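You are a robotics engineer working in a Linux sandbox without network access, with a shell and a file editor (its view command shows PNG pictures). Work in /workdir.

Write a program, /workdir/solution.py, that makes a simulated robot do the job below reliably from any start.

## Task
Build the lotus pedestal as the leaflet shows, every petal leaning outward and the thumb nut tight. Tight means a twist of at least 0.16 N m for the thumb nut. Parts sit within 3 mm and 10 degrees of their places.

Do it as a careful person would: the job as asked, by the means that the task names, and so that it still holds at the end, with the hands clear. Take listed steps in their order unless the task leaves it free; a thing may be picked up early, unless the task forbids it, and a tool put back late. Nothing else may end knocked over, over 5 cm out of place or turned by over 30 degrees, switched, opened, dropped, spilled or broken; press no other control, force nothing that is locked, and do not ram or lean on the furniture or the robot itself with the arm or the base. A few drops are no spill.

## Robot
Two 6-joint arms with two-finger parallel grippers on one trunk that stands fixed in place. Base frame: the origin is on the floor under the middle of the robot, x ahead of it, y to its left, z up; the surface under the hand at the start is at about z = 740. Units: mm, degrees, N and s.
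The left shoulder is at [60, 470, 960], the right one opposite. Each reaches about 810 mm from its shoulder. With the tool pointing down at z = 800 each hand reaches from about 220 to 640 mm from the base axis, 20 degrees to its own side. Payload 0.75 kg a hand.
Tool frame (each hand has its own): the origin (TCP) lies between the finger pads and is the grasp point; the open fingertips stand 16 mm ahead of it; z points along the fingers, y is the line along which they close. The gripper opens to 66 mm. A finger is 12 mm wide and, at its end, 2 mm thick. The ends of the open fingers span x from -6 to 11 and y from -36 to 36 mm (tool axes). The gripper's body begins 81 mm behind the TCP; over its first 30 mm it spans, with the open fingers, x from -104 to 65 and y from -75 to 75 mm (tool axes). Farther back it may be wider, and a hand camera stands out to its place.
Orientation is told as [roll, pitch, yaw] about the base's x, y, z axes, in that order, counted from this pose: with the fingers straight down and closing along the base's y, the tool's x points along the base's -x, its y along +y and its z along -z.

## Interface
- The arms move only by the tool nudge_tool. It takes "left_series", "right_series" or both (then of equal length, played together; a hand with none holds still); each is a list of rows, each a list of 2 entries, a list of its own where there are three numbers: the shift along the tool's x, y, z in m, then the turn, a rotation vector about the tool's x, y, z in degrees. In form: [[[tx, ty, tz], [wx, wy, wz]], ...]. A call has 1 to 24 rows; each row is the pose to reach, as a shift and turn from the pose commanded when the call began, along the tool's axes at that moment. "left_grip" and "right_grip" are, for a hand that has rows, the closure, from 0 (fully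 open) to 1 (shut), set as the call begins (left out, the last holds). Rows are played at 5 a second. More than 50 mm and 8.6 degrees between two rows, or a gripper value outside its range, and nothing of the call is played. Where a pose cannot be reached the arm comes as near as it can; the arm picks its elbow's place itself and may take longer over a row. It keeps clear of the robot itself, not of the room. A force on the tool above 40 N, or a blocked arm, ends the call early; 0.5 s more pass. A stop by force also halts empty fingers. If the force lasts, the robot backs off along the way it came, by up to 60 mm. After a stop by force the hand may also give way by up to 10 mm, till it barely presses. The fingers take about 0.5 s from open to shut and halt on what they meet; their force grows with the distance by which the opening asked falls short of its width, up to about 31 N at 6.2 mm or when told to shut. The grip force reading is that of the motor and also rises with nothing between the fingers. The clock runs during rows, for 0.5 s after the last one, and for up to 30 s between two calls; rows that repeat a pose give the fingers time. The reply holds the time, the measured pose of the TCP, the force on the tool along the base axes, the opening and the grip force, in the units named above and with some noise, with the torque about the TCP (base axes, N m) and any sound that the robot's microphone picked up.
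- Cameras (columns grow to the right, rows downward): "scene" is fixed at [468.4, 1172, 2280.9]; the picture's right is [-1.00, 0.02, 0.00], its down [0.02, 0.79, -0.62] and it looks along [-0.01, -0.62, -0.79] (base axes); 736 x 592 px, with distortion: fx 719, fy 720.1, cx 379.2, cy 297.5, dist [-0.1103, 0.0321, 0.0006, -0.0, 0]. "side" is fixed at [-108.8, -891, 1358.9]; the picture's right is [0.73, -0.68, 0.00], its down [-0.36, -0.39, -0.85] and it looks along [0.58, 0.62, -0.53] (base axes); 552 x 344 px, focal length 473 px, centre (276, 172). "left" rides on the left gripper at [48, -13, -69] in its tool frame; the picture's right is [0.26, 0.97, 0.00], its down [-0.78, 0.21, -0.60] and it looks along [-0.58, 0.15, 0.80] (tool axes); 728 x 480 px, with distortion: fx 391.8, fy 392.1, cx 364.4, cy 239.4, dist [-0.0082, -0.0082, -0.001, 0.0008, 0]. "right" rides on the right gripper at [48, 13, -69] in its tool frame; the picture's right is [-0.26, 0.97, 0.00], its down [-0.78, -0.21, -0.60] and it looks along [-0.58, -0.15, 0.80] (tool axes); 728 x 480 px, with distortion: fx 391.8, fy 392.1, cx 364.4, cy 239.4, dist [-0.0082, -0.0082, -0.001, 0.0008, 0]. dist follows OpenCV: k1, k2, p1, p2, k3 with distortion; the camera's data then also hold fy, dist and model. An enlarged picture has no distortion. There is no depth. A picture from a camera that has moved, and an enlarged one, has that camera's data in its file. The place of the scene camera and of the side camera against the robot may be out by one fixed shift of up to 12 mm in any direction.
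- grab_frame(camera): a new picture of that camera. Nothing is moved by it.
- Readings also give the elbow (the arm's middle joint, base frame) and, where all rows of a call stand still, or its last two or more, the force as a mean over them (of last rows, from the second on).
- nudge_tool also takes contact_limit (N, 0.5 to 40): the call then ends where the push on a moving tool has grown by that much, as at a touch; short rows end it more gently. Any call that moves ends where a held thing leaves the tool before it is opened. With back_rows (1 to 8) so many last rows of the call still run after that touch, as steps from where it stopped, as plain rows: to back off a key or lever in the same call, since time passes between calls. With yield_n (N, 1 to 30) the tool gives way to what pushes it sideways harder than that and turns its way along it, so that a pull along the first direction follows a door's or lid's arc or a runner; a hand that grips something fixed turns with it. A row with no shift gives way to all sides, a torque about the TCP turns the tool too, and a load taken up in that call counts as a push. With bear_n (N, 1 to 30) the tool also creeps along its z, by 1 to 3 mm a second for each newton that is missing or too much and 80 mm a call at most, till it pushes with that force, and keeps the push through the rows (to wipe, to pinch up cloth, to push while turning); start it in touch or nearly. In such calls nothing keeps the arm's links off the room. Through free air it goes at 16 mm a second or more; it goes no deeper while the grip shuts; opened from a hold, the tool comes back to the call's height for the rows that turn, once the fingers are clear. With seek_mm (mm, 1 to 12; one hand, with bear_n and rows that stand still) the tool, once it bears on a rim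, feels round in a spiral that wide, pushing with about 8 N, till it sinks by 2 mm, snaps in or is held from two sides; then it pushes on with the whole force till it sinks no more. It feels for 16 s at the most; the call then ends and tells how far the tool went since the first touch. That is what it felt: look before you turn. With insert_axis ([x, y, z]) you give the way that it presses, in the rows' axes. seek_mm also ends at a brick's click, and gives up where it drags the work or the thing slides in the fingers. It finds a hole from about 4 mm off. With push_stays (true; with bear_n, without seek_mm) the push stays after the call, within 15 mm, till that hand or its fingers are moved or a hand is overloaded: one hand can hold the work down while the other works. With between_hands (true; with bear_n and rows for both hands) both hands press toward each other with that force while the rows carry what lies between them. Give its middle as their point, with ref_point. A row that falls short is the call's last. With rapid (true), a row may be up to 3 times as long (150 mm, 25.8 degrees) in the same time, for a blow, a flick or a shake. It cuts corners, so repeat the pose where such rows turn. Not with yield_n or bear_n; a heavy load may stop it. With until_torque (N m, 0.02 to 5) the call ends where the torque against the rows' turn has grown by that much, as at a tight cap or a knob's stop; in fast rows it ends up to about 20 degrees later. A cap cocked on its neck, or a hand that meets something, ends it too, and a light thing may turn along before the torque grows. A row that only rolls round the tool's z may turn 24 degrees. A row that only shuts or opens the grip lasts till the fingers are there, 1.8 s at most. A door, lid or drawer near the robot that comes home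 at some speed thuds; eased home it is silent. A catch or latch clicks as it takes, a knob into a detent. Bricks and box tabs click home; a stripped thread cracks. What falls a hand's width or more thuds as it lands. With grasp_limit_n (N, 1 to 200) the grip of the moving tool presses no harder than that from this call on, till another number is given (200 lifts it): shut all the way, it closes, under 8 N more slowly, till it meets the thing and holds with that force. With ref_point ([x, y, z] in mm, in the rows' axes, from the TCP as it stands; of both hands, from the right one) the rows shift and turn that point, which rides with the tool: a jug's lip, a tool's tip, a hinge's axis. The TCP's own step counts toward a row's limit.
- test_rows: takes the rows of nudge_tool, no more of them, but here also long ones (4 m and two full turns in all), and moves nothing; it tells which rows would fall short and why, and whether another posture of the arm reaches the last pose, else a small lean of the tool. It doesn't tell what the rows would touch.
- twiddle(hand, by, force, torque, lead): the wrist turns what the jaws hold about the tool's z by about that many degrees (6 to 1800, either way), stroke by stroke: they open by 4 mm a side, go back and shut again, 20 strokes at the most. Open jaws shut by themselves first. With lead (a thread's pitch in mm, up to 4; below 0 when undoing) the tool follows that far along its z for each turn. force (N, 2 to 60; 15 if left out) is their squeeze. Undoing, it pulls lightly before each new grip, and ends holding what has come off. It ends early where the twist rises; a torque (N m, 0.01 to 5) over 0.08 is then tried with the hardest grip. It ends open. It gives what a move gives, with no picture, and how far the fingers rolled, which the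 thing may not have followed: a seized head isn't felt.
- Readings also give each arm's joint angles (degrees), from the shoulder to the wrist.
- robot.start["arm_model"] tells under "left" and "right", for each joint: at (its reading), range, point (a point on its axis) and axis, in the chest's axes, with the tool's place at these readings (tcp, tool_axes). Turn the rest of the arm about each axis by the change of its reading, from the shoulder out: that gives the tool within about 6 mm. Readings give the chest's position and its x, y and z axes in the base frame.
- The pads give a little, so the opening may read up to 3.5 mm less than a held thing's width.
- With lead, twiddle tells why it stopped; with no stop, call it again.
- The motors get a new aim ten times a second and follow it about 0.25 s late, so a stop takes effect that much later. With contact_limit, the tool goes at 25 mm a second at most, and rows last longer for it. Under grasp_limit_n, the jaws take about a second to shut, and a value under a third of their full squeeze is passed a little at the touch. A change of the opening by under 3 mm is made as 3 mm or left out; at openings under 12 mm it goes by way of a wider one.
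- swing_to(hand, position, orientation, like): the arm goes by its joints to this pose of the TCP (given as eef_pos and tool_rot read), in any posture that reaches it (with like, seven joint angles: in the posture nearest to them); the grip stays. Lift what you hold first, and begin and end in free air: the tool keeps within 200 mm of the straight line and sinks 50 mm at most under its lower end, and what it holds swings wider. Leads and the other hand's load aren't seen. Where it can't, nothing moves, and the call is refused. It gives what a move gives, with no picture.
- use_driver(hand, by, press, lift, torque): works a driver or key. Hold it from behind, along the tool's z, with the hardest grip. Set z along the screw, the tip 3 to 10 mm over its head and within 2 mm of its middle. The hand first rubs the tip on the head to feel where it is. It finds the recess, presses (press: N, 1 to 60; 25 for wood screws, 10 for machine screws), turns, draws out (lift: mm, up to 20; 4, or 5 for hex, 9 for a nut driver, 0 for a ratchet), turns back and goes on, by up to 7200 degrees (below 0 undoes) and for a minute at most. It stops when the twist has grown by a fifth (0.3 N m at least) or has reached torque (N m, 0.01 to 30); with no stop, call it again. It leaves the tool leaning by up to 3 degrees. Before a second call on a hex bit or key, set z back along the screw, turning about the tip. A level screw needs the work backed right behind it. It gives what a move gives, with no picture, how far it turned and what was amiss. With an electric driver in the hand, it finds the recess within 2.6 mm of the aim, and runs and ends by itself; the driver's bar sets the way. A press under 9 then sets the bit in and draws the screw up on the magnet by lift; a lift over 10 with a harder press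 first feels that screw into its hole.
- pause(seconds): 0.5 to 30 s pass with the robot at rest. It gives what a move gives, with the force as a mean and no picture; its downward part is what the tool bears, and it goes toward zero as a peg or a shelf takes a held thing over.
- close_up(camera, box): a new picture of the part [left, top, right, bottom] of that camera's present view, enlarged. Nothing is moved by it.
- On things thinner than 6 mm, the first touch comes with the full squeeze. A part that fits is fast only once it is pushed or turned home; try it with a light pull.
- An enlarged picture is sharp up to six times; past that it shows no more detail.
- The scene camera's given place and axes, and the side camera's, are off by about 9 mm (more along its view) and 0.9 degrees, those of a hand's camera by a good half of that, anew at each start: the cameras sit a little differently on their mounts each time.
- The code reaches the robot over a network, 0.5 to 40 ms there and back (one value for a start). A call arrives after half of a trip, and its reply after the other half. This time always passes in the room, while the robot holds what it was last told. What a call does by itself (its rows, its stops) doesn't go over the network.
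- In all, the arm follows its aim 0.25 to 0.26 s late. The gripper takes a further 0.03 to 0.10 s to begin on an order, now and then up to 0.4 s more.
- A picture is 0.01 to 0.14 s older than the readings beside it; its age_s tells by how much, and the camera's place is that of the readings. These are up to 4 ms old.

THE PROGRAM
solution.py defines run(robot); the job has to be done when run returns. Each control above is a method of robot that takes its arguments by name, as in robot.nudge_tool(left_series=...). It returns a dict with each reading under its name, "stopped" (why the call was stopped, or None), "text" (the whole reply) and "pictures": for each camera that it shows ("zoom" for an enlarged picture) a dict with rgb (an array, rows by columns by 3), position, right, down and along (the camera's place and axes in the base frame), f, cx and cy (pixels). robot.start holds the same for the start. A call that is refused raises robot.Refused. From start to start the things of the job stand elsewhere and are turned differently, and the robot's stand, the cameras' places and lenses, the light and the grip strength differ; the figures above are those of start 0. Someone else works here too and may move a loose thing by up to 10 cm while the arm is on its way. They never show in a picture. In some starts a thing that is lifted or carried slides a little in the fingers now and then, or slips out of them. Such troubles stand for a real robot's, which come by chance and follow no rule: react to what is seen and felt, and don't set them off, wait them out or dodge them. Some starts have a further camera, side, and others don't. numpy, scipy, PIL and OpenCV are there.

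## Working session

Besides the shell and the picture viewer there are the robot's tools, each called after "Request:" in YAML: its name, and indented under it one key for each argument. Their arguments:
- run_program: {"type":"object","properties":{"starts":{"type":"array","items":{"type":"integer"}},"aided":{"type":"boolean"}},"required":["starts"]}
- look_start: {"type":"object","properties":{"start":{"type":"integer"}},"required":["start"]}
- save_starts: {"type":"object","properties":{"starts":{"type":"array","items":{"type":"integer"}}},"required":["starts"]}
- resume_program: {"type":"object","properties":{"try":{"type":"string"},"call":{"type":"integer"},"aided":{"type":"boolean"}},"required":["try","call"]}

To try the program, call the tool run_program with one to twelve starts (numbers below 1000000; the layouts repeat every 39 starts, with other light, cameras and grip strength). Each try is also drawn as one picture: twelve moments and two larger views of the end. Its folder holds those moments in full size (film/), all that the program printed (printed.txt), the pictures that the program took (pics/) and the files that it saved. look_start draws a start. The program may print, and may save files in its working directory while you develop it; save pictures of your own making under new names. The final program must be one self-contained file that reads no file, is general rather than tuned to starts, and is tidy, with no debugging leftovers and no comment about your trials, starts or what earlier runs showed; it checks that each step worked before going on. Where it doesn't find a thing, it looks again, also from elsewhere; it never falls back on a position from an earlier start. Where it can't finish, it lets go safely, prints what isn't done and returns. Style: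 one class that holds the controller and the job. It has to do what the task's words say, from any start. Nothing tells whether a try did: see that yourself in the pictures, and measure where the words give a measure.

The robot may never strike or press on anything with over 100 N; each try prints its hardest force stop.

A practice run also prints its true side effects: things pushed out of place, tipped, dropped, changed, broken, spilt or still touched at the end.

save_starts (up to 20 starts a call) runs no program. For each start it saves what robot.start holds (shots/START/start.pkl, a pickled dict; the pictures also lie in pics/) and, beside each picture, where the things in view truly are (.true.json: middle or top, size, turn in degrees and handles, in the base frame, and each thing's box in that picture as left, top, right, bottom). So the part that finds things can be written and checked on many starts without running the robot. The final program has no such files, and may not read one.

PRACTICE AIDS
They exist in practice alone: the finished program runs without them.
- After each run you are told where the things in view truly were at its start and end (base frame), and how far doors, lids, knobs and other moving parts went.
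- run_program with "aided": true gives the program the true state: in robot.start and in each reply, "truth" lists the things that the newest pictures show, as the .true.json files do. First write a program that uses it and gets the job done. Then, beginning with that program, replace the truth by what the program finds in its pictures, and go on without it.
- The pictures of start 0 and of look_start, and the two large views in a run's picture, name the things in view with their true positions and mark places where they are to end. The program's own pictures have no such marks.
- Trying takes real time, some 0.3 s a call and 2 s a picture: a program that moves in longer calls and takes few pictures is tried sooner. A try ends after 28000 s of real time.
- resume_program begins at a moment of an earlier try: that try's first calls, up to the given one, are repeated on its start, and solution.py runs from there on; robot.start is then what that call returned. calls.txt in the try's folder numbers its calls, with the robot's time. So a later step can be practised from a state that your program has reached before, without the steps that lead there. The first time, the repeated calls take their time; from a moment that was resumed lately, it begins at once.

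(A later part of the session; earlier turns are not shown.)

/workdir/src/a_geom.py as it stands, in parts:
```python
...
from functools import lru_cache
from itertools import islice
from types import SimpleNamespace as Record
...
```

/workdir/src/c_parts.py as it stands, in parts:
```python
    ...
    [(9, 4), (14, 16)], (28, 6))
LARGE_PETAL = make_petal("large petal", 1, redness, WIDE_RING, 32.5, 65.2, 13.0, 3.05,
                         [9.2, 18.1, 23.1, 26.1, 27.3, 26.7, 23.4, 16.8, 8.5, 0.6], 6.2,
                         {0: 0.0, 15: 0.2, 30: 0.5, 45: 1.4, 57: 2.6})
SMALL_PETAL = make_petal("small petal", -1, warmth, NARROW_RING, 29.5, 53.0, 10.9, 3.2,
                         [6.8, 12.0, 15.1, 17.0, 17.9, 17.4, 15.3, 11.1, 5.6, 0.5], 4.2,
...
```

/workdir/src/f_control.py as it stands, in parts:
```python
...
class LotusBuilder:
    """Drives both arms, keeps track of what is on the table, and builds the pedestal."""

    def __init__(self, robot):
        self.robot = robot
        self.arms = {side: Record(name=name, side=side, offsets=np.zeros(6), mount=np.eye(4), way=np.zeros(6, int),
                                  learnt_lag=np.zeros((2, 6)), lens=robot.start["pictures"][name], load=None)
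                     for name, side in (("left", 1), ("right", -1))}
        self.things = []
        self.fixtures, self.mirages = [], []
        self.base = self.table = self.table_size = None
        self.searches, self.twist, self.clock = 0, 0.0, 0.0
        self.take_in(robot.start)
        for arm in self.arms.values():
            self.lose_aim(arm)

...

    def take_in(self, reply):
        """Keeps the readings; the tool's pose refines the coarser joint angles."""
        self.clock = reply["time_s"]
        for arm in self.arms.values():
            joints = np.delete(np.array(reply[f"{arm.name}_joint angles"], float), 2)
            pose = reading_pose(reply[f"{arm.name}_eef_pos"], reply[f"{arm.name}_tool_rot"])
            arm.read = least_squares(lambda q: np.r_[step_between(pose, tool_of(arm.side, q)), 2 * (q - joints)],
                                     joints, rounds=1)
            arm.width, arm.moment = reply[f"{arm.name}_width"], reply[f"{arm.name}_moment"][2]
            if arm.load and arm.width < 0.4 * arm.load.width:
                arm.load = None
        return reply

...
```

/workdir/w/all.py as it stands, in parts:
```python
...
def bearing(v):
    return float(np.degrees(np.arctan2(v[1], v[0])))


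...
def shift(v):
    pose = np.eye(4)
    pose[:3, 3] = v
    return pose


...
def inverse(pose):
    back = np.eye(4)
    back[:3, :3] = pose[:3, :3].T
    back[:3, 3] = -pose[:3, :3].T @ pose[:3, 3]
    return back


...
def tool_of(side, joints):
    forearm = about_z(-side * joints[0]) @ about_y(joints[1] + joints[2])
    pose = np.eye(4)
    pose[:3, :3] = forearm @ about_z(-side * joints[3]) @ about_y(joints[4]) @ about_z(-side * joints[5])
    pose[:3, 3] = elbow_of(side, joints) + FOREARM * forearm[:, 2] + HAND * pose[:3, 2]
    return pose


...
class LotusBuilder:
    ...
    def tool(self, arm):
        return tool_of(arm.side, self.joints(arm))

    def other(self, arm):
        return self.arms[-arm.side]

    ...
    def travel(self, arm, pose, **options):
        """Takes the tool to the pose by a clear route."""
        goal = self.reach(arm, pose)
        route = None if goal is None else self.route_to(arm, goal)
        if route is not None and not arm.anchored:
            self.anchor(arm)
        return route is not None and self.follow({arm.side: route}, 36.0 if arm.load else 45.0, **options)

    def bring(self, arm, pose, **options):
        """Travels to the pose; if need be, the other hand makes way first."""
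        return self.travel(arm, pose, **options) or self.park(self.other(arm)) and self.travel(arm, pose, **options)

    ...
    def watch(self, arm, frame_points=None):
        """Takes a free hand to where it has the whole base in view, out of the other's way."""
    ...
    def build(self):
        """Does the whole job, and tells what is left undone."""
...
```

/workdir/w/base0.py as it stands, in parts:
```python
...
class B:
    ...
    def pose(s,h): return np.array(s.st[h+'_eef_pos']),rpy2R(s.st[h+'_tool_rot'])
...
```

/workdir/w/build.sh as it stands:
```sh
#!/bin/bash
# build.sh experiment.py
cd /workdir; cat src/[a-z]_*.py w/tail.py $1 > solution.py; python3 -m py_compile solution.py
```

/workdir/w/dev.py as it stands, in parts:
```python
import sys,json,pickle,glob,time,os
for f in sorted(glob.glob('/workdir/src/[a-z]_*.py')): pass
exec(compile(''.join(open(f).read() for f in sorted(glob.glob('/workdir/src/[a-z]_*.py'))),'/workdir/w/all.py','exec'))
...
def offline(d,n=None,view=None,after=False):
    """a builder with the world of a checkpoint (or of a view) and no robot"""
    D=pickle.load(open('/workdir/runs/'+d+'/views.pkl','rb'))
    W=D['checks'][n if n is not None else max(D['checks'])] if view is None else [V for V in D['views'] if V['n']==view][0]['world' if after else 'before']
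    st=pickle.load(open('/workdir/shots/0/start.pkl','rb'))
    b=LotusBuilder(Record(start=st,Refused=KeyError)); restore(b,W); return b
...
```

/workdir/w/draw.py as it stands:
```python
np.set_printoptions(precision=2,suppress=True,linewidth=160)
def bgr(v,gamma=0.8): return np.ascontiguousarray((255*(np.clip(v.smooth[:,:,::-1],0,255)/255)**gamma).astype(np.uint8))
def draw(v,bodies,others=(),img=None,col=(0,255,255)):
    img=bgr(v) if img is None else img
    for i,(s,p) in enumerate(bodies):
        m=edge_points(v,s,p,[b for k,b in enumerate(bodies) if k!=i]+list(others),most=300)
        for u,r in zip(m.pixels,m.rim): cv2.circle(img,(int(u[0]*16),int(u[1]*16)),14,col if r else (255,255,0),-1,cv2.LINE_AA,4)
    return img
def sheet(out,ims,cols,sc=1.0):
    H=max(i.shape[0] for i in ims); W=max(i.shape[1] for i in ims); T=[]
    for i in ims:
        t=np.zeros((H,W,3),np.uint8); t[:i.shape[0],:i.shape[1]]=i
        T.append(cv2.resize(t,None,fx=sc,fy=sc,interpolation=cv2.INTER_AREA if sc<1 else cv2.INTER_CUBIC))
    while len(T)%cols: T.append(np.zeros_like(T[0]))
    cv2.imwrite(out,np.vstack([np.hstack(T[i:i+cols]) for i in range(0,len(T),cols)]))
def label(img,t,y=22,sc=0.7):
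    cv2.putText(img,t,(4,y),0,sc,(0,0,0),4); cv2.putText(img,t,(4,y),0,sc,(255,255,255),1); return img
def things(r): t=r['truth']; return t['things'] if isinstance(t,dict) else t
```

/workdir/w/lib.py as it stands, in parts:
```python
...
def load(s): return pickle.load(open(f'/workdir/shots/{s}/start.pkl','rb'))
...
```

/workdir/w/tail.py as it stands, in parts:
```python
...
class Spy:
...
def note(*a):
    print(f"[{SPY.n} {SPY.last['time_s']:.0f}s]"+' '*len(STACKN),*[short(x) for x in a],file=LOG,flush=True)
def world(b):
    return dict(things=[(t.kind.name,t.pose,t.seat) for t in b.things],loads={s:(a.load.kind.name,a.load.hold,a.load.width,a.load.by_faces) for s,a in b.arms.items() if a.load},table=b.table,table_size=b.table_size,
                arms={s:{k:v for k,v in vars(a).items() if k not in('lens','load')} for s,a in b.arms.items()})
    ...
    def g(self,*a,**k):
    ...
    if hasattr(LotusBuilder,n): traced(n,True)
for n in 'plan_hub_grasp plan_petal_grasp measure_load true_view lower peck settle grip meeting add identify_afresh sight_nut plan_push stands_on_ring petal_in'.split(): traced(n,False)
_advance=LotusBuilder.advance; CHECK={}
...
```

```bash
cd /workdir; sed -i 's/from itertools import islice/from itertools import islice, product/' src/a_geom.py; sed -i "s/settle grip meeting add/settle grip sits_on_stud edge_away anchor add/" w/tail.py; cat >> w/tail.py <<'EOF'
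_meetings=LotusBuilder.meetings
def meetings(self,arm):
    for m in _meetings(self,arm): note('meeting',arm,'->',m); yield m
    note('meeting',arm,'-> None')
LotusBuilder.meetings=meetings
EOF
for d in runs/02[0-7]_*; do awk -v d=${d#runs/} '/> take|> put_on_post|> hand_over|> insert|> lay_down|> set_on_stud|> turn_nut|> shift_base|> push/{ctx=$4" "$6" "$7; if($4=="take")part=$6" "$7} /left the tool/{print d,$1,ctx,"|",part}' $d/log.txt 2>/dev/null; done | sed -E 's/@\[[^ ]*//g' | awk '{$2=substr($2,2); print}' | grep -v turn_nut | awk '{printf "%s; ", $0}' | sed 's/_start/:/g; s/large petal/LP/g; s/small petal/SP/g; s/  */ /g' | cut -c1-2500; ls -d runs/02[0-7]_* | wc -l
```

```text
021:4 39 |; 024:11 168 put_on_post | wide petal; 024:5 321 take LP | LP; 024:7 738 hand_over | SP; 026:17 192 lay_down | SP; 026:21 200 take SP | SP; 026:26 162 take SP | SP; 026:7 264 take SP | SP; 027:0 449 hand_over | LP; 027:12 592 lay_down | SP; 027:12 609 hand_over | SP; 027:12 610 hand_over | SP; 027:12 673 hand_over | SP; 027:14 447 hand_over | LP; 027:16 268 hand_over | LP; 027:16 288 hand_over | LP; 027:16 314 hand_over | LP; 027:33 294 hand_over | LP; 027:33 865 hand_over | SP; 027:7 81 take petal skirt | petal skirt; 027:7 428 take LP | LP; 027:7 451 hand_over | LP; 027:7 452 hand_over | LP; 027:7 475 hand_over | LP; 027:7 651 hand_over | SP; 027:7 669 hand_over | SP; 027:7 690 hand_over | SP; 027:9 490 take LP | LP; 027:9 709 lay_down | SP; 027:9 734 hand_over | SP; 
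43
```

```bash
cd /workdir; cat > w/x9.py <<'EOF'
TIME_LIMIT=2400
_roll=LotusBuilder.roll
def roll(self,arm,place,angle,*a,**k):
    ok=_roll(self,arm,place,angle,*a,**k)
    note('roll',angle,ok,'q6',arm.read[5],'M',arm.moment,'w',arm.width,'err',self.tool(arm)[:3,3]-place,'yaw',bearing(self.base.pose[:2,0]))
    return ok
LotusBuilder.roll=roll
def experiment(b):
    b.build(); CHECK[SPY.n]=world(b)
EOF
cat > /tmp/e3.py <<'EOF'
exec(open('/workdir/w/dev.py').read())
np.set_printoptions(precision=0,suppress=True,linewidth=200)
C=pickle.load(open('/tmp/holds.pkl','rb'))
for name,n,s,L,none in [c for c in C if c[4]][:14]:
    b=offline('027_'+name.strip('_'),n); t=time.time(); m=list(islice(b.meetings(b.arms[s]),2)); print(name,n,[(x[0][:3,3],x[1].style) for x in m],round(time.time()-t,1))
for d,n in (('027_start3',257),('027_start26',847),('027_start3',623)):
    b=offline(d,n)
    def follow(routes,*a,**k):
        for s,r in routes.items(): print('  move',s,tool_of(s,r[-1])[:3,3]-b.tool(b.arms[s])[:3,3],len(r)); b.arms[s].read=r[-1]-b.arms[s].offsets
        return True
    b.follow=follow; b.anchor=lambda a:None; b.look=lambda *a:'view'
    t=time.time()
    if n==623: print(b.watch(b.arms[-1])); print(b.watch(b.arms[1]))
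    else:
        arm=[a for a in b.arms.values() if a.load][0]; offer,g=next(b.meetings(arm)); print(b.bring(arm,offer),b.travel(b.other(arm),offer@arm.load.hold@inverse(g.hold)@shift(-Z*62)))
    print(d,time.time()-t)
EOF
python3 /tmp/e3.py; python3 -m pyflakes w/all.py 2>&1 | head
```

```text
start12 591 [(array([ 346., -192.,  939.]), (-12, 180)), (array([ 348., -153.,  994.]), (-12, 180))] 0.2
start14 521 [] 0.0
start15 396 [] 0.0
start15 650 [(array([ 318., -132., 1049.]), (0, 180)), (array([ 377., -134., 1043.]), (12, 0))] 0.3
start15 663 [(array([ 340., -135., 1045.]), (0, 180)), (array([ 401., -134., 1045.]), (0, 180))] 0.2
start15 843 [(array([ 345., -226.,  994.]), (12, 180)), (array([ 346., -135., 1037.]), (12, 180))] 0.2
_start2 392 [] 0.0
_start2 579 [(array([ 324., -143., 1044.]), (0, 0)), (array([ 383., -143., 1039.]), (0, 0))] 0.2
_start2 755 [] 0.0
start21 418 [] 0.0
start21 720 [(array([ 346., -214., 1001.]), (12, 180)), (array([ 349., -126., 1046.]), (12, 180))] 0.2
start26 387 [] 0.0
start26 550 [(array([ 343., -166.,  934.]), (0, 180)), (array([ 343., -126.,  994.]), (0, 180))] 0.3
start26 707 [(array([ 313., -119.,  989.]), (12, 0)), (array([ 374.,  -32., 1039.]), (12, 0))] 0.3
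  move 1 [-1.  2. -2.] 1
  move -1 [  0. -55.   0.] 5
  move -1 [ 21. 132.  36.] 2
True True
027_start3 1.476649284362793
  move -1 [-39. -39.   0.] 5
  move -1 [-318.  322.  248.] 3
  move 1 [ -46. -363.   26.] 1
True True
027_start26 3.115354061126709
  move -1 [ -79. -183.  102.] 1
view
  move 1 [-65. 162. 122.] 1
view
027_start3 0.25147294998168945
python3.13: No module named pyflakes
```

```bash
cd /workdir; cat > w/lint.py <<'EOF'
import ast,builtins,glob,re,dis,types
S=''.join(open(f).read() for f in sorted(glob.glob('/workdir/src/[a-z]_*.py'))); ns={}; code=compile(S,'all','exec'); exec(code,ns)
def walk(c):
    yield c
    for k in c.co_consts:
        if isinstance(k,types.CodeType): yield from walk(k)
used={i.argval for c in walk(code) for i in dis.get_instructions(c) if i.opname in('LOAD_GLOBAL','LOAD_NAME')}
print('undefined',[n for n in used if n not in ns and not hasattr(builtins,n)]); print('unused',[n for n in ns if n not in used and n[:2]!='__'])
attrs=set(re.findall(r'self\.(\w+)',S)); meth={k for k in vars(ns['LotusBuilder']) if k[:2]!='__'}; init=set(re.findall(r'self\.(\w+)',S[S.index('def __init__'):S.index('def take_in')]))
print('self?',attrs-meth-init,'unused methods',meth-attrs)
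for c in walk(code):
    loads={x for i in dis.get_instructions(c) if i.opname.startswith(('LOAD_FAST','STORE_FAST_LOAD','LOAD_DEREF','LOAD_CLOSURE')) for x in (i.argval if isinstance(i.argval,tuple) else [i.argval])}
    un=[v for v in c.co_varnames if v not in loads and v not in('_','self','.0') and v not in c.co_cellvars]
    if un: print('unused locals',c.co_name,un)
print('long',sum(len(l)>125 for l in S.split('\n')),'lines',S.count('\n'))
EOF
python3 w/lint.py; bash w/build.sh w/x9.py
```

```text
undefined []
unused ['LotusBuilder']
self? set() unused methods {'build'}
unused locals lay_down ['extra']
long 5 lines 2566
```

Request:
run_program:
  starts: [1,8,10,13,18,19,20,22,23,24,25,7]
  aided: true

```text
start 1: the program ran to its end; ended at 1715 s after 1105 calls; force stops 0; side effects: none; picture: runs/028_start1/film.png
truly, at the start (base frame, mm): pedestal base middle [390.0, 21.0, 844.0], turned -82.0 degrees; petal skirt middle [469.0, 263.0, 755.0], turned 95.0 degrees; ribbed bead middle [345.0, 282.0, 751.0], turned -124.0 degrees; flower plate middle [471.0, -141.0, 748.0], turned -89.0 degrees; wide petal ring middle [452.0, -293.0, 754.0], turned -88.0 degrees; narrow petal ring middle [361.0, 182.0, 753.0], turned 175.0 degrees; stamen collar middle [399.0, -430.0, 746.0], turned -173.0 degrees; seed pod middle [541.0, -507.0, 757.0], turned 174.0 degrees; large petal middle [721.0, 389.0, 746.0], turned -83.0 degrees; large petal middle [566.0, 538.0, 746.0], turned 13.0 degrees; large petal middle [385.0, 414.0, 746.0], turned 27.0 degrees; large petal middle [466.0, 401.0, 746.0], turned -94.0 degrees; large petal middle [707.0, 307.0, 746.0], turned 80.0 degrees; large petal middle [377.0, 509.0, 746.0], turned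 -97.0 degrees; small petal middle [528.0, -264.0, 746.0], turned 105.0 degrees; small petal middle [368.0, -209.0, 746.0], turned -104.0 degrees
truly, at the end (base frame, mm): pedestal base middle [396.0, -69.0, 844.0], turned -92.0 degrees; petal skirt middle [396.0, -69.0, 781.0], turned -97.0 degrees; ribbed bead middle [396.0, -68.0, 807.0], turned 55.0 degrees; flower plate middle [397.0, -68.0, 826.0], turned -55.0 degrees; wide petal ring middle [396.0, -69.0, 849.0], turned -33.0 degrees; narrow petal ring middle [396.0, -69.0, 876.0], turned -32.0 degrees; stamen collar middle [396.0, -69.0, 895.0], turned 23.0 degrees; seed pod middle [396.0, -68.0, 917.0], turned -170.0 degrees; large petal middle [446.0, -43.0, 872.0], turned 27.0 degrees; large petal middle [350.0, -39.0, 872.0], turned 147.0 degrees; large petal middle [394.0, -124.0, 872.0], turned -93.0 degrees; large petal middle [399.0, -13.0, 872.0], turned 87.0 degrees; large petal middle [443.0, -98.0, 872.0], turned -33.0 degrees; large petal middle [347.0, -94.0, 872.0], turned -153.0 degrees; small petal middle [379.0, -36.0, 896.0], turned 118.0 degrees; small petal middle [414.0, -102.0, 896.0], turned -62.0 degrees
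The pedestal is built; the nut took 0.29 N m.
built 20 calls 1105 sim 1714.5 real 3308 cpu 179

start 8: the program ran to its end; ended at 1587 s after 1055 calls; force stops 0; side effects: none; picture: runs/028_start8/film.png
truly, at the start (base frame, mm): pedestal base middle [450.0, 60.0, 844.0], turned -60.0 degrees; petal skirt middle [476.0, 237.0, 755.0], turned -89.0 degrees; ribbed bead middle [369.0, 360.0, 751.0], turned 80.0 degrees; flower plate middle [460.0, -110.0, 748.0], turned -90.0 degrees; wide petal ring middle [460.0, -240.0, 754.0], turned -90.0 degrees; narrow petal ring middle [456.0, 541.0, 753.0], turned -31.0 degrees; stamen collar middle [576.0, -423.0, 746.0], turned 170.0 degrees; seed pod middle [468.0, -357.0, 757.0], turned 169.0 degrees; large petal middle [430.0, 447.0, 746.0], turned 6.0 degrees; large petal middle [447.0, 333.0, 746.0], turned -112.0 degrees; large petal middle [574.0, 324.0, 781.0], turned 180.0 degrees; large petal middle [606.0, 624.0, 746.0], turned -165.0 degrees; large petal middle [731.0, 327.0, 774.0], turned -26.0 degrees; large petal middle [539.0, 525.0, 746.0], turned -161.0 degrees; small petal middle [370.0, -140.0, 746.0], turned 44.0 degrees; small petal middle [541.0, -335.0, 763.0], turned 105.0 degrees
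truly, at the end (base frame, mm): pedestal base middle [402.0, -52.0, 844.0], turned 141.0 degrees; petal skirt middle [401.0, -53.0, 781.0], turned 81.0 degrees; ribbed bead middle [402.0, -52.0, 807.0], turned 151.0 degrees; flower plate middle [401.0, -52.0, 826.0], turned 50.0 degrees; wide petal ring middle [402.0, -52.0, 849.0], turned -98.0 degrees; narrow petal ring middle [402.0, -52.0, 876.0], turned -157.0 degrees; stamen collar middle [402.0, -52.0, 895.0], turned -134.0 degrees; seed pod middle [402.0, -52.0, 917.0], turned -146.0 degrees; large petal middle [410.0, 3.0, 872.0], turned 82.0 degrees; large petal middle [453.0, -31.0, 872.0], turned 22.0 degrees; large petal middle [358.0, -18.0, 872.0], turned 142.0 degrees; large petal middle [350.0, -72.0, 872.0], turned -158.0 degrees; large petal middle [394.0, -107.0, 872.0], turned -98.0 degrees; large petal middle [445.0, -86.0, 872.0], turned -38.0 degrees; small petal middle [439.0, -57.0, 896.0], turned -7.0 degrees; small petal middle [386.0, -18.0, 896.0], turned 113.0 degrees
The pedestal is built; the nut took 0.30 N m.
built 20 calls 1055 sim 1586.6 real 3117 cpu 158

start 10: the program ran to its end; ended at 2147 s after 1159 calls; force stops 0; side effects: none; picture: runs/028_start10/film.png
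truly, at the start (base frame, mm): pedestal base middle [441.0, -41.0, 844.0], turned -63.0 degrees; petal skirt middle [450.0, 135.0, 755.0], turned -90.0 degrees; ribbed bead middle [338.0, 170.0, 751.0], turned 63.0 degrees; flower plate middle [470.0, -259.0, 748.0], turned 165.0 degrees; wide petal ring middle [367.0, -496.0, 754.0], turned 0.0 degrees; narrow petal ring middle [406.0, 354.0, 753.0], turned 32.0 degrees; stamen collar middle [365.0, -330.0, 746.0], turned 127.0 degrees; seed pod middle [474.0, -449.0, 757.0], turned -73.0 degrees; large petal middle [568.0, 502.0, 746.0], turned 129.0 degrees; large petal middle [547.0, 246.0, 762.0], turned 14.0 degrees; large petal middle [716.0, 354.0, 746.0], turned -80.0 degrees; large petal middle [648.0, 493.0, 746.0], turned 155.0 degrees; large petal middle [422.0, 468.0, 746.0], turned -169.0 degrees; large petal middle [720.0, 258.0, 746.0], turned 63.0 degrees; small petal middle [652.0, -532.0, 746.0], turned -45.0 degrees; small petal middle [597.0, -290.0, 746.0], turned 163.0 degrees
truly, at the end (base frame, mm): pedestal base middle [389.0, -27.0, 844.0], turned 56.0 degrees; petal skirt middle [389.0, -27.0, 781.0], turned -33.0 degrees; ribbed bead middle [389.0, -26.0, 807.0], turned 51.0 degrees; flower plate middle [388.0, -26.0, 826.0], turned -93.0 degrees; wide petal ring middle [389.0, -27.0, 849.0], turned 55.0 degrees; narrow petal ring middle [389.0, -27.0, 876.0], turned 118.0 degrees; stamen collar middle [389.0, -27.0, 895.0], turned 21.0 degrees; seed pod middle [474.0, -449.0, 757.0], turned -73.0 degrees; large petal middle [357.0, -72.0, 872.0], turned -125.0 degrees; large petal middle [334.0, -22.0, 872.0], turned 175.0 degrees; large petal middle [421.0, 18.0, 872.0],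 turned 55.0 degrees; large petal middle [412.0, -77.0, 872.0], turned -65.0 degrees; large petal middle [444.0, -32.0, 872.0], turned -5.0 degrees; large petal middle [366.0, 23.0, 872.0], turned 114.0 degrees; small petal middle [387.0, -64.0, 896.0], turned -92.0 degrees; small petal middle [597.0, -290.0, 746.0], turned 163.0 degrees
Gave up: the small petal isn't where it was.
Not done: 1 x small petal not fitted, 1 x seed pod not fitted, 1 x thumb nut not fitted, thumb nut not tight
built 17 calls 1159 sim 2146.5 real 4588 cpu 924

start 13: the program ran to its end; ended at 1645 s after 1077 calls; force stops 0; side effects: none; picture: runs/028_start13/film.png
truly, at the start (base frame, mm): pedestal base middle [450.0, 10.0, 844.0], turned -60.0 degrees; petal skirt middle [392.0, 196.0, 755.0], turned 93.0 degrees; ribbed bead middle [462.0, 305.0, 751.0], turned -102.0 degrees; flower plate middle [414.0, -182.0, 748.0], turned -78.0 degrees; wide petal ring middle [467.0, -334.0, 754.0], turned -87.0 degrees; narrow petal ring middle [441.0, 390.0, 753.0], turned -98.0 degrees; stamen collar middle [324.0, -150.0, 746.0], turned -92.0 degrees; seed pod middle [358.0, -314.0, 757.0], turned -152.0 degrees; large petal middle [345.0, 342.0, 746.0], turned 154.0 degrees; large petal middle [475.0, 497.0, 746.0], turned -53.0 degrees; large petal middle [672.0, 444.0, 764.0], turned -103.0 degrees; large petal middle [514.0, 383.0, 746.0], turned -79.0 degrees; large petal middle [559.0, 518.0, 746.0], turned 99.0 degrees; large petal middle [702.0, 305.0, 746.0], turned 31.0 degrees; small petal middle [542.0, -304.0, 758.0], turned -23.0 degrees; small petal middle [685.0, -229.0, 746.0], turned 39.0 degrees
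truly, at the end (base frame, mm): pedestal base middle [391.0, -73.0, 844.0], turned 43.0 degrees; petal skirt middle [391.0, -73.0, 781.0], turned 139.0 degrees; ribbed bead middle [391.0, -73.0, 807.0], turned -80.0 degrees; flower plate middle [392.0, -73.0, 826.0], turned 1.0 degrees; wide petal ring middle [391.0, -73.0, 849.0], turned -17.0 degrees; narrow petal ring middle [391.0, -74.0, 876.0], turned -15.0 degrees; stamen collar middle [392.0, -73.0, 895.0], turned 173.0 degrees; seed pod middle [392.0, -74.0, 917.0], turned 72.0 degrees; large petal middle [444.0, -90.0, 872.0], turned -17.0 degrees; large petal middle [351.0, -111.0, 872.0], turned -137.0 degrees; large petal middle [338.0, -57.0, 872.0], turned 163.0 degrees; large petal middle [379.0, -19.0, 872.0], turned 103.0 degrees; large petal middle [404.0, -127.0, 872.0], turned -77.0 degrees; large petal middle [432.0, -36.0, 872.0], turned 43.0 degrees; small petal middle [401.0, -37.0, 896.0], turned 75.0 degrees; small petal middle [382.0, -110.0, 896.0], turned -105.0 degrees
The pedestal is built; the nut took 0.26 N m.
built 20 calls 1077 sim 1645.2 real 3232 cpu 165

start 18: the program ran to its end; ended at 1429 s after 907 calls; force stops 0; side effects: none; picture: runs/028_start18/film.png
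truly, at the start (base frame, mm): pedestal base middle [361.0, 46.0, 844.0], turned 103.0 degrees; petal skirt middle [294.0, 282.0, 755.0], turned -152.0 degrees; ribbed bead middle [577.0, 602.0, 751.0], turned 92.0 degrees; flower plate middle [379.0, -123.0, 748.0], turned 68.0 degrees; wide petal ring middle [421.0, -248.0, 754.0], turned -96.0 degrees; narrow petal ring middle [349.0, 475.0, 753.0], turned 178.0 degrees; stamen collar middle [422.0, -336.0, 746.0], turned -109.0 degrees; seed pod middle [483.0, -444.0, 757.0], turned -24.0 degrees; large petal middle [665.0, 547.0, 746.0], turned -96.0 degrees; large petal middle [524.0, 405.0, 781.0], turned -180.0 degrees; large petal middle [416.0, 295.0, 746.0], turned -122.0 degrees; large petal middle [594.0, 486.0, 781.0], turned 180.0 degrees; large petal middle [399.0, 621.0, 746.0], turned 35.0 degrees; large petal middle [662.0, 402.0, 746.0], turned -37.0 degrees; small petal middle [505.0, -335.0, 763.0], turned 25.0 degrees; small petal middle [303.0, -384.0, 746.0], turned -88.0 degrees
truly, at the end (base frame, mm): pedestal base middle [342.0, -37.0, 844.0], turned 176.0 degrees; petal skirt middle [342.0, -38.0, 781.0], turned -10.0 degrees; ribbed bead middle [341.0, -37.0, 807.0], turned 115.0 degrees; flower plate middle [342.0, -37.0, 826.0], turned 176.0 degrees; wide petal ring middle [341.0, -37.0, 849.0], turned 56.0 degrees; narrow petal ring middle [342.0, -37.0, 876.0], turned 59.0 degrees; stamen collar middle [342.0, -37.0, 895.0], turned 154.0 degrees; seed pod middle [342.0, -37.0, 917.0], turned 4.0 degrees; large petal middle [372.0, 9.0, 872.0], turned 56.0 degrees; large petal middle [311.0, -83.0, 872.0], turned -124.0 degrees; large petal middle [397.0, -41.0, 872.0],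 turned -4.0 degrees; large petal middle [286.0, -33.0, 872.0], turned 176.0 degrees; large petal middle [365.0, -87.0, 872.0], turned -64.0 degrees; large petal middle [318.0, 13.0, 872.0], turned 116.0 degrees; small petal middle [374.0, -19.0, 896.0], turned 29.0 degrees; small petal middle [374.0, -56.0, 896.0], turned -31.0 degrees
The pedestal is built; the nut took 0.28 N m.
built 20 calls 907 sim 1428.5 real 2795 cpu 165

start 19: the program ran to its end; ended at 993 s after 561 calls; force stops 0; side effects: none; picture: runs/028_start19/film.png
truly, at the start (base frame, mm): pedestal base middle [450.0, 60.0, 844.0], turned -60.0 degrees; petal skirt middle [450.0, 235.0, 755.0], turned -90.0 degrees; ribbed bead middle [516.0, 384.0, 751.0], turned -109.0 degrees; flower plate middle [485.0, -111.0, 748.0], turned -89.0 degrees; wide petal ring middle [478.0, -225.0, 754.0], turned -86.0 degrees; narrow petal ring middle [477.0, 631.0, 753.0], turned 8.0 degrees; stamen collar middle [384.0, -231.0, 746.0], turned 109.0 degrees; seed pod middle [447.0, -433.0, 757.0], turned -8.0 degrees; large petal middle [348.0, 435.0, 746.0], turned 166.0 degrees; large petal middle [394.0, 575.0, 746.0], turned 40.0 degrees; large petal middle [391.0, 337.0, 746.0], turned -20.0 degrees; large petal middle [696.0, 538.0, 746.0], turned 129.0 degrees; large petal middle [685.0, 411.0, 764.0], turned -140.0 degrees; large petal middle [670.0, 332.0, 781.0], turned -176.0 degrees; small petal middle [471.0, -371.0, 746.0], turned -42.0 degrees; small petal middle [645.0, -190.0, 756.0], turned -107.0 degrees
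truly, at the end (base frame, mm): pedestal base middle [389.0, -49.0, 844.0], turned -166.0 degrees; petal skirt middle [389.0, -50.0, 781.0], turned 140.0 degrees; ribbed bead middle [388.0, -49.0, 807.0], turned -37.0 degrees; flower plate middle [388.0, -49.0, 826.0], turned 134.0 degrees; wide petal ring middle [389.0, -49.0, 849.0], turned 74.0 degrees; narrow petal ring middle [477.0, 631.0, 753.0], turned 8.0 degrees; stamen collar middle [384.0, -231.0, 746.0], turned 109.0 degrees; seed pod middle [447.0, -433.0, 757.0], turned -8.0 degrees; large petal middle [443.0, -35.0, 872.0], turned 14.0 degrees; large petal middle [350.0, -9.0, 872.0], turned 134.0 degrees; large petal middle [404.0, 4.0, 872.0], turned 74.0 degrees; large petal middle [335.0, -63.0, 872.0], turned -166.0 degrees; large petal middle [650.0, 491.0, 746.0], turned -150.0 degrees; large petal middle [428.0, -89.0, 872.0], turned -46.0 degrees; small petal middle [471.0, -371.0, 746.0], turned -42.0 degrees; small petal middle [645.0, -190.0, 756.0], turned -107.0 degrees
Gave up: the large petal can be neither gripped nor pushed free.
Not done: 1 x large petal not fitted, 1 x narrow petal ring not fitted, 1 x stamen collar not fitted, 6 x small petal not fitted, 1 x seed pod not fitted, 1 x thumb nut not fitted, thumb nut not tight
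built 9 calls 561 sim 993.4 real 1821 cpu 244

start 20: the program ran to its end; ended at 1615 s after 1018 calls; force stops 0; side effects: none; picture: runs/028_start20/film.png
truly, at the start (base frame, mm): pedestal base middle [355.0, -95.0, 844.0], turned 17.0 degrees; petal skirt middle [373.0, 113.0, 755.0], turned -95.0 degrees; ribbed bead middle [332.0, 256.0, 751.0], turned -8.0 degrees; flower plate middle [412.0, -286.0, 748.0], turned -85.0 degrees; wide petal ring middle [406.0, -398.0, 754.0], turned -89.0 degrees; narrow petal ring middle [371.0, 397.0, 753.0], turned -166.0 degrees; stamen collar middle [308.0, -282.0, 746.0], turned 24.0 degrees; seed pod middle [386.0, -586.0, 757.0], turned -129.0 degrees; large petal middle [524.0, 336.0, 781.0], turned 180.0 degrees; large petal middle [472.0, 471.0, 746.0], turned -128.0 degrees; large petal middle [421.0, 235.0, 746.0], turned 8.0 degrees; large petal middle [594.0, 336.0, 781.0], turned 180.0 degrees; large petal middle [669.0, 251.0, 746.0], turned -81.0 degrees; large petal middle [663.0, 372.0, 746.0], turned -146.0 degrees; small petal middle [301.0, -357.0, 746.0], turned 127.0 degrees; small petal middle [287.0, -439.0, 746.0], turned 179.0 degrees
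truly, at the end (base frame, mm): pedestal base middle [358.0, -84.0, 844.0], turned -169.0 degrees; petal skirt middle [359.0, -83.0, 781.0], turned 11.0 degrees; ribbed bead middle [359.0, -83.0, 807.0], turned 59.0 degrees; flower plate middle [358.0, -84.0, 826.0], turned 59.0 degrees; wide petal ring middle [359.0, -84.0, 849.0], turned 11.0 degrees; narrow petal ring middle [358.0, -84.0, 876.0], turned -49.0 degrees; stamen collar middle [359.0, -84.0, 895.0], turned -48.0 degrees; seed pod middle [358.0, -84.0, 917.0], turned -69.0 degrees; large petal middle [395.0, -126.0, 872.0], turned -49.0 degrees; large petal middle [413.0, -73.0, 872.0], turned 11.0 degrees; large petal middle [377.0, -31.0, 872.0], turned 71.0 degrees; large petal middle [340.0, -136.0, 872.0], turned -109.0 degrees; large petal middle [322.0, -42.0, 872.0], turned 131.0 degrees; large petal middle [304.0, -94.0, 872.0], turned -169.0 degrees; small petal middle [351.0, -47.0, 896.0], turned 101.0 degrees; small petal middle [387.0, -59.0, 896.0], turned 41.0 degrees
The pedestal is built; the nut took 0.27 N m.
built 20 calls 1018 sim 1614.8 real 3069 cpu 168

start 22: the program ran to its end; ended at 1678 s after 1048 calls; force stops 0; side effects: none; picture: runs/028_start22/film.png
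truly, at the start (base frame, mm): pedestal base middle [378.0, -53.0, 844.0], turned 170.0 degrees; petal skirt middle [397.0, 148.0, 755.0], turned -102.0 degrees; ribbed bead middle [416.0, 297.0, 751.0], turned -74.0 degrees; flower plate middle [398.0, -249.0, 748.0], turned -93.0 degrees; wide petal ring middle [435.0, -472.0, 754.0], turned 87.0 degrees; narrow petal ring middle [314.0, 437.0, 753.0], turned -32.0 degrees; stamen collar middle [297.0, -206.0, 746.0], turned -165.0 degrees; seed pod middle [307.0, -454.0, 757.0], turned 64.0 degrees; large petal middle [321.0, 319.0, 746.0], turned 167.0 degrees; large petal middle [510.0, 304.0, 781.0], turned -179.0 degrees; large petal middle [272.0, 157.0, 746.0], turned -113.0 degrees; large petal middle [614.0, 534.0, 746.0], turned 99.0 degrees; large petal middle [533.0, 431.0, 746.0], turned -180.0 degrees; large petal middle [661.0, 297.0, 746.0], turned -127.0 degrees; small petal middle [666.0, -406.0, 746.0], turned 176.0 degrees; small petal middle [320.0, -355.0, 746.0], turned -54.0 degrees
truly, at the end (base frame, mm): pedestal base middle [384.0, -57.0, 844.0], turned -61.0 degrees; petal skirt middle [385.0, -56.0, 781.0], turned -121.0 degrees; ribbed bead middle [385.0, -56.0, 807.0], turned -51.0 degrees; flower plate middle [385.0, -57.0, 826.0], turned 126.0 degrees; wide petal ring middle [384.0, -56.0, 849.0], turned 0.0 degrees; narrow petal ring middle [384.0, -57.0, 876.0], turned -120.0 degrees; stamen collar middle [384.0, -57.0, 895.0], turned -81.0 degrees; seed pod middle [384.0, -56.0, 917.0], turned 147.0 degrees; large petal middle [440.0, -57.0, 872.0], turned 0.0 degrees; large petal middle [356.0, -104.0, 872.0], turned -120.0 degrees; large petal middle [412.0, -9.0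, 872.0], turned 60.0 degrees; large petal middle [357.0, -8.0, 872.0], turned 120.0 degrees; large petal middle [329.0, -56.0, 872.0], turned 180.0 degrees; large petal middle [411.0, -105.0, 872.0], turned -60.0 degrees; small petal middle [384.0, -94.0, 896.0], turned -90.0 degrees; small petal middle [352.0, -76.0, 896.0], turned -150.0 degrees
The pedestal is built; the nut took 0.27 N m.
built 20 calls 1048 sim 1677.7 real 3208 cpu 167

start 23: the program ran to its end; ended at 1937 s after 1195 calls; force stops 0; side effects: lotus large holder tipped; lotus large holder on the floor; lotus large on the floor; picture: runs/028_start23/film.png
truly, at the start (base frame, mm): pedestal base middle [400.0, -40.0, 844.0], turned -60.0 degrees; petal skirt middle [397.0, 175.0, 755.0], turned 95.0 degrees; ribbed bead middle [557.0, 491.0, 751.0], turned 87.0 degrees; flower plate middle [410.0, -210.0, 748.0], turned -90.0 degrees; wide petal ring middle [412.0, -326.0, 754.0], turned -84.0 degrees; narrow petal ring middle [425.0, 433.0, 753.0], turned -131.0 degrees; stamen collar middle [325.0, -515.0, 746.0], turned -97.0 degrees; seed pod middle [291.0, -241.0, 757.0], turned -117.0 degrees; large petal middle [430.0, 311.0, 746.0], turned 39.0 degrees; large petal middle [647.0, 516.0, 746.0], turned -3.0 degrees; large petal middle [512.0, 220.0, 781.0], turned -180.0 degrees; large petal middle [581.0, 382.0, 781.0], turned -180.0 degrees; large petal middle [662.0, 382.0, 746.0], turned 105.0 degrees; large petal middle [582.0, 220.0, 781.0], turned -180.0 degrees; small petal middle [477.0, -598.0, 746.0], turned -24.0 degrees; small petal middle [676.0, -354.0, 746.0], turned 103.0 degrees
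truly, at the end (base frame, mm): pedestal base middle [361.0, -42.0, 844.0], turned 150.0 degrees; petal skirt middle [362.0, -42.0, 781.0], turned 156.0 degrees; ribbed bead middle [361.0, -41.0, 807.0], turned -8.0 degrees; flower plate middle [361.0, -42.0, 826.0], turned 83.0 degrees; wide petal ring middle [361.0, -42.0, 849.0], turned 92.0 degrees; narrow petal ring middle [425.0, 433.0, 753.0], turned -131.0 degrees; stamen collar middle [325.0, -515.0, 746.0], turned -97.0 degrees; seed pod middle [291.0, -241.0, 757.0], turned -117.0 degrees; large petal middle [359.0, 13.0, 872.0], turned 92.0 degrees; large petal middle [408.0, -12.0, 872.0], turned 32.0 degrees; large petal middle [308.0, 316.0, 5.0], turned -166.0 degrees; large petal middle [410.0, -68.0, 872.0], turned -28.0 degrees; large petal middle [314.0, -71.0, 872.0], turned -148.0 degrees; large petal middle [363.0, -97.0, 872.0], turned -88.0 degrees; small petal middle [477.0, -598.0, 746.0], turned -24.0 degrees; small petal middle [676.0, -354.0, 746.0], turned 103.0 degrees
Gave up: no large petal is to be seen.
Not done: 1 x large petal not fitted, 1 x narrow petal ring not fitted, 1 x stamen collar not fitted, 6 x small petal not fitted, 1 x seed pod not fitted, 1 x thumb nut not fitted, thumb nut not tight
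built 9 calls 1195 sim 1936.8 real 3143 cpu 242

start 24: the program ran to its end; ended at 2407 s after 1589 calls; force stops 0; side effects: none; picture: runs/028_start24/film.png
truly, at the start (base frame, mm): pedestal base middle [367.0, -61.0, 844.0], turned -99.0 degrees; petal skirt middle [418.0, 162.0, 755.0], turned -88.0 degrees; ribbed bead middle [419.0, 396.0, 751.0], turned -30.0 degrees; flower plate middle [410.0, -210.0, 748.0], turned -90.0 degrees; wide petal ring middle [433.0, -322.0, 754.0], turned -94.0 degrees; narrow petal ring middle [575.0, 463.0, 753.0], turned -29.0 degrees; stamen collar middle [330.0, -215.0, 746.0], turned -80.0 degrees; seed pod middle [317.0, -405.0, 757.0], turned -95.0 degrees; large petal middle [321.0, 276.0, 746.0], turned 177.0 degrees; large petal middle [523.0, 305.0, 781.0], turned -180.0 degrees; large petal middle [665.0, 243.0, 746.0], turned -100.0 degrees; large petal middle [331.0, 433.0, 746.0], turned 65.0 degrees; large petal middle [644.0, 352.0, 757.0], turned 157.0 degrees; large petal middle [269.0, 164.0, 746.0], turned -142.0 degrees; small petal middle [628.0, -263.0, 746.0], turned 86.0 degrees; small petal middle [460.0, -476.0, 746.0], turned 27.0 degrees
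truly, at the end (base frame, mm): pedestal base middle [368.0, -59.0, 844.0], turned -59.0 degrees; petal skirt middle [368.0, -59.0, 781.0], turned 170.0 degrees; ribbed bead middle [368.0, -59.0, 807.0], turned 43.0 degrees; flower plate middle [368.0, -58.0, 826.0], turned -64.0 degrees; wide petal ring middle [368.0, -59.0, 849.0], turned -60.0 degrees; narrow petal ring middle [368.0, -59.0, 876.0], turned -180.0 degrees; stamen collar middle [368.0, -59.0, 895.0], turned -180.0 degrees; seed pod middle [368.0, -58.0, 917.0], turned -128.0 degrees; large petal middle [396.0, -107.0, 872.0], turned -60.0 degrees; large petal middle [312.0, -60.0, 872.0], turned -180.0 degrees; large petal middle [340.0, -11.0, 872.0], turned 120.0 degrees; large petal middle [340.0, -107.0, 872.0], turned -120.0 degrees; large petal middle [396.0, -11.0, 872.0], turned 60.0 degrees; large petal middle [423.0, -59.0, 872.0], turned 0.0 degrees; small petal middle [335.0, -78.0, 896.0], turned -150.0 degrees; small petal middle [400.0, -78.0, 896.0], turned -30.0 degrees
Gave up: the thumb nut is out of reach.
Not done: 1 x thumb nut not fitted, thumb nut not tight
built 19 calls 1589 sim 2407.4 real 4570 cpu 445

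start 25: the program ran to its end; ended at 2126 s after 1286 calls; force stops 0; side effects: none; picture: runs/028_start25/film.png
truly, at the start (base frame, mm): pedestal base middle [400.0, 10.0, 844.0], turned -60.0 degrees; petal skirt middle [388.0, 190.0, 755.0], turned -95.0 degrees; ribbed bead middle [337.0, 500.0, 751.0], turned -119.0 degrees; flower plate middle [362.0, -162.0, 749.0], turned -89.0 degrees; wide petal ring middle [437.0, -283.0, 754.0], turned 177.0 degrees; narrow petal ring middle [447.0, 382.0, 753.0], turned -88.0 degrees; stamen collar middle [333.0, -288.0, 746.0], turned 104.0 degrees; seed pod middle [490.0, -494.0, 757.0], turned 172.0 degrees; large petal middle [441.0, 534.0, 746.0], turned 68.0 degrees; large petal middle [664.0, 294.0, 746.0], turned -30.0 degrees; large petal middle [422.0, 286.0, 746.0], turned -79.0 degrees; large petal middle [349.0, 342.0, 746.0], turned -25.0 degrees; large petal middle [664.0, 429.0, 746.0], turned 103.0 degrees; large petal middle [562.0, 560.0, 746.0], turned 80.0 degrees; small petal middle [287.0, -198.0, 746.0], turned 38.0 degrees; small petal middle [654.0, -285.0, 746.0], turned 111.0 degrees
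truly, at the end (base frame, mm): pedestal base middle [338.0, -112.0, 844.0], turned 174.0 degrees; petal skirt middle [339.0, -111.0, 781.0], turned 97.0 degrees; ribbed bead middle [339.0, -112.0, 807.0], turned -49.0 degrees; flower plate middle [339.0, -112.0, 826.0], turned 125.0 degrees; wide petal ring middle [338.0, -112.0, 849.0], turned 114.0 degrees; narrow petal ring middle [338.0, -112.0, 876.0], turned 115.0 degrees; stamen collar middle [339.0, -112.0, 895.0], turned 110.0 degrees; seed pod middle [490.0, -494.0, 757.0], turned 172.0 degrees; large petal middle [316.0, -61.0, 872.0], turned 114.0 degrees; large petal middle [283.0, -106.0, 872.0], turned 174.0 degrees; large petal middle [306.0, -157.0, 872.0], turned -126.0 degrees; large petal middle [393.0, -117.0, 872.0], turned -6.0 degrees; large petal middle [361.0, -162.0, 872.0], turned -66.0 degrees; large petal middle [371.0, -67.0, 872.0], turned 54.0 degrees; small petal middle [369.0, -133.0, 896.0], turned -35.0 degrees; small petal middle [308.0, -90.0, 896.0], turned 145.0 degrees
Gave up: the small petal isn't where it was.
Not done: 1 x small petal not fitted, 1 x seed pod not fitted, 1 x thumb nut not fitted, thumb nut not tight
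built 17 calls 1286 sim 2125.9 real 4774 cpu 339

start 7: the program ran to its end; ended at 1903 s after 1275 calls; force stops 2, the hardest at 43 N; side effects: none; picture: runs/028_start7/film.png
truly, at the start (base frame, mm): pedestal base middle [363.0, -12.0, 844.0], turned -92.0 degrees; petal skirt middle [392.0, 178.0, 755.0], turned -92.0 degrees; ribbed bead middle [437.0, 284.0, 751.0], turned -178.0 degrees; flower plate middle [401.0, -168.0, 748.0], turned -110.0 degrees; wide petal ring middle [429.0, -320.0, 754.0], turned -87.0 degrees; narrow petal ring middle [406.0, 514.0, 753.0], turned 60.0 degrees; stamen collar middle [317.0, -302.0, 746.0], turned -109.0 degrees; seed pod middle [415.0, -492.0, 757.0], turned -94.0 degrees; large petal middle [655.0, 320.0, 746.0], turned 150.0 degrees; large petal middle [304.0, 222.0, 746.0], turned 0.0 degrees; large petal middle [514.0, 268.0, 781.0], turned -177.0 degrees; large petal middle [337.0, 358.0, 746.0], turned -91.0 degrees; large petal middle [552.0, 532.0, 746.0], turned 170.0 degrees; large petal middle [672.0, 450.0, 746.0], turned 82.0 degrees; small petal middle [417.0, -396.0, 746.0], turned 131.0 degrees; small petal middle [651.0, -361.0, 746.0], turned 73.0 degrees
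truly, at the end (base frame, mm): pedestal base middle [360.0, -10.0, 844.0], turned 119.0 degrees; petal skirt middle [359.0, -10.0, 781.0], turned -50.0 degrees; ribbed bead middle [360.0, -11.0, 807.0], turned -150.0 degrees; flower plate middle [360.0, -10.0, 826.0], turned 142.0 degrees; wide petal ring middle [360.0, -11.0, 849.0], turned -120.0 degrees; narrow petal ring middle [360.0, -10.0, 876.0], turned 120.0 degrees; stamen collar middle [359.0, -10.0, 895.0], turned -92.0 degrees; seed pod middle [359.0, -10.0, 917.0], turned 123.0 degrees; large petal middle [387.0, -58.0, 872.0], turned -60.0 degrees; large petal middle [387.0, 37.0, 872.0], turned 60.0 degrees; large petal middle [415.0, -10.0, 872.0], turned 0.0 degrees; large petal middle [304.0, -11.0, 872.0], turned -180.0 degrees; large petal middle [332.0, 38.0, 872.0], turned 120.0 degrees; large petal middle [332.0, -59.0, 872.0], turned -120.0 degrees; small petal middle [360.0, 27.0, 896.0], turned 90.0 degrees; small petal middle [392.0, -30.0, 896.0], turned -30.0 degrees
The pedestal is built; the nut took 0.29 N m.
built 20 calls 1275 sim 1903.0 real 3845 cpu 246
```

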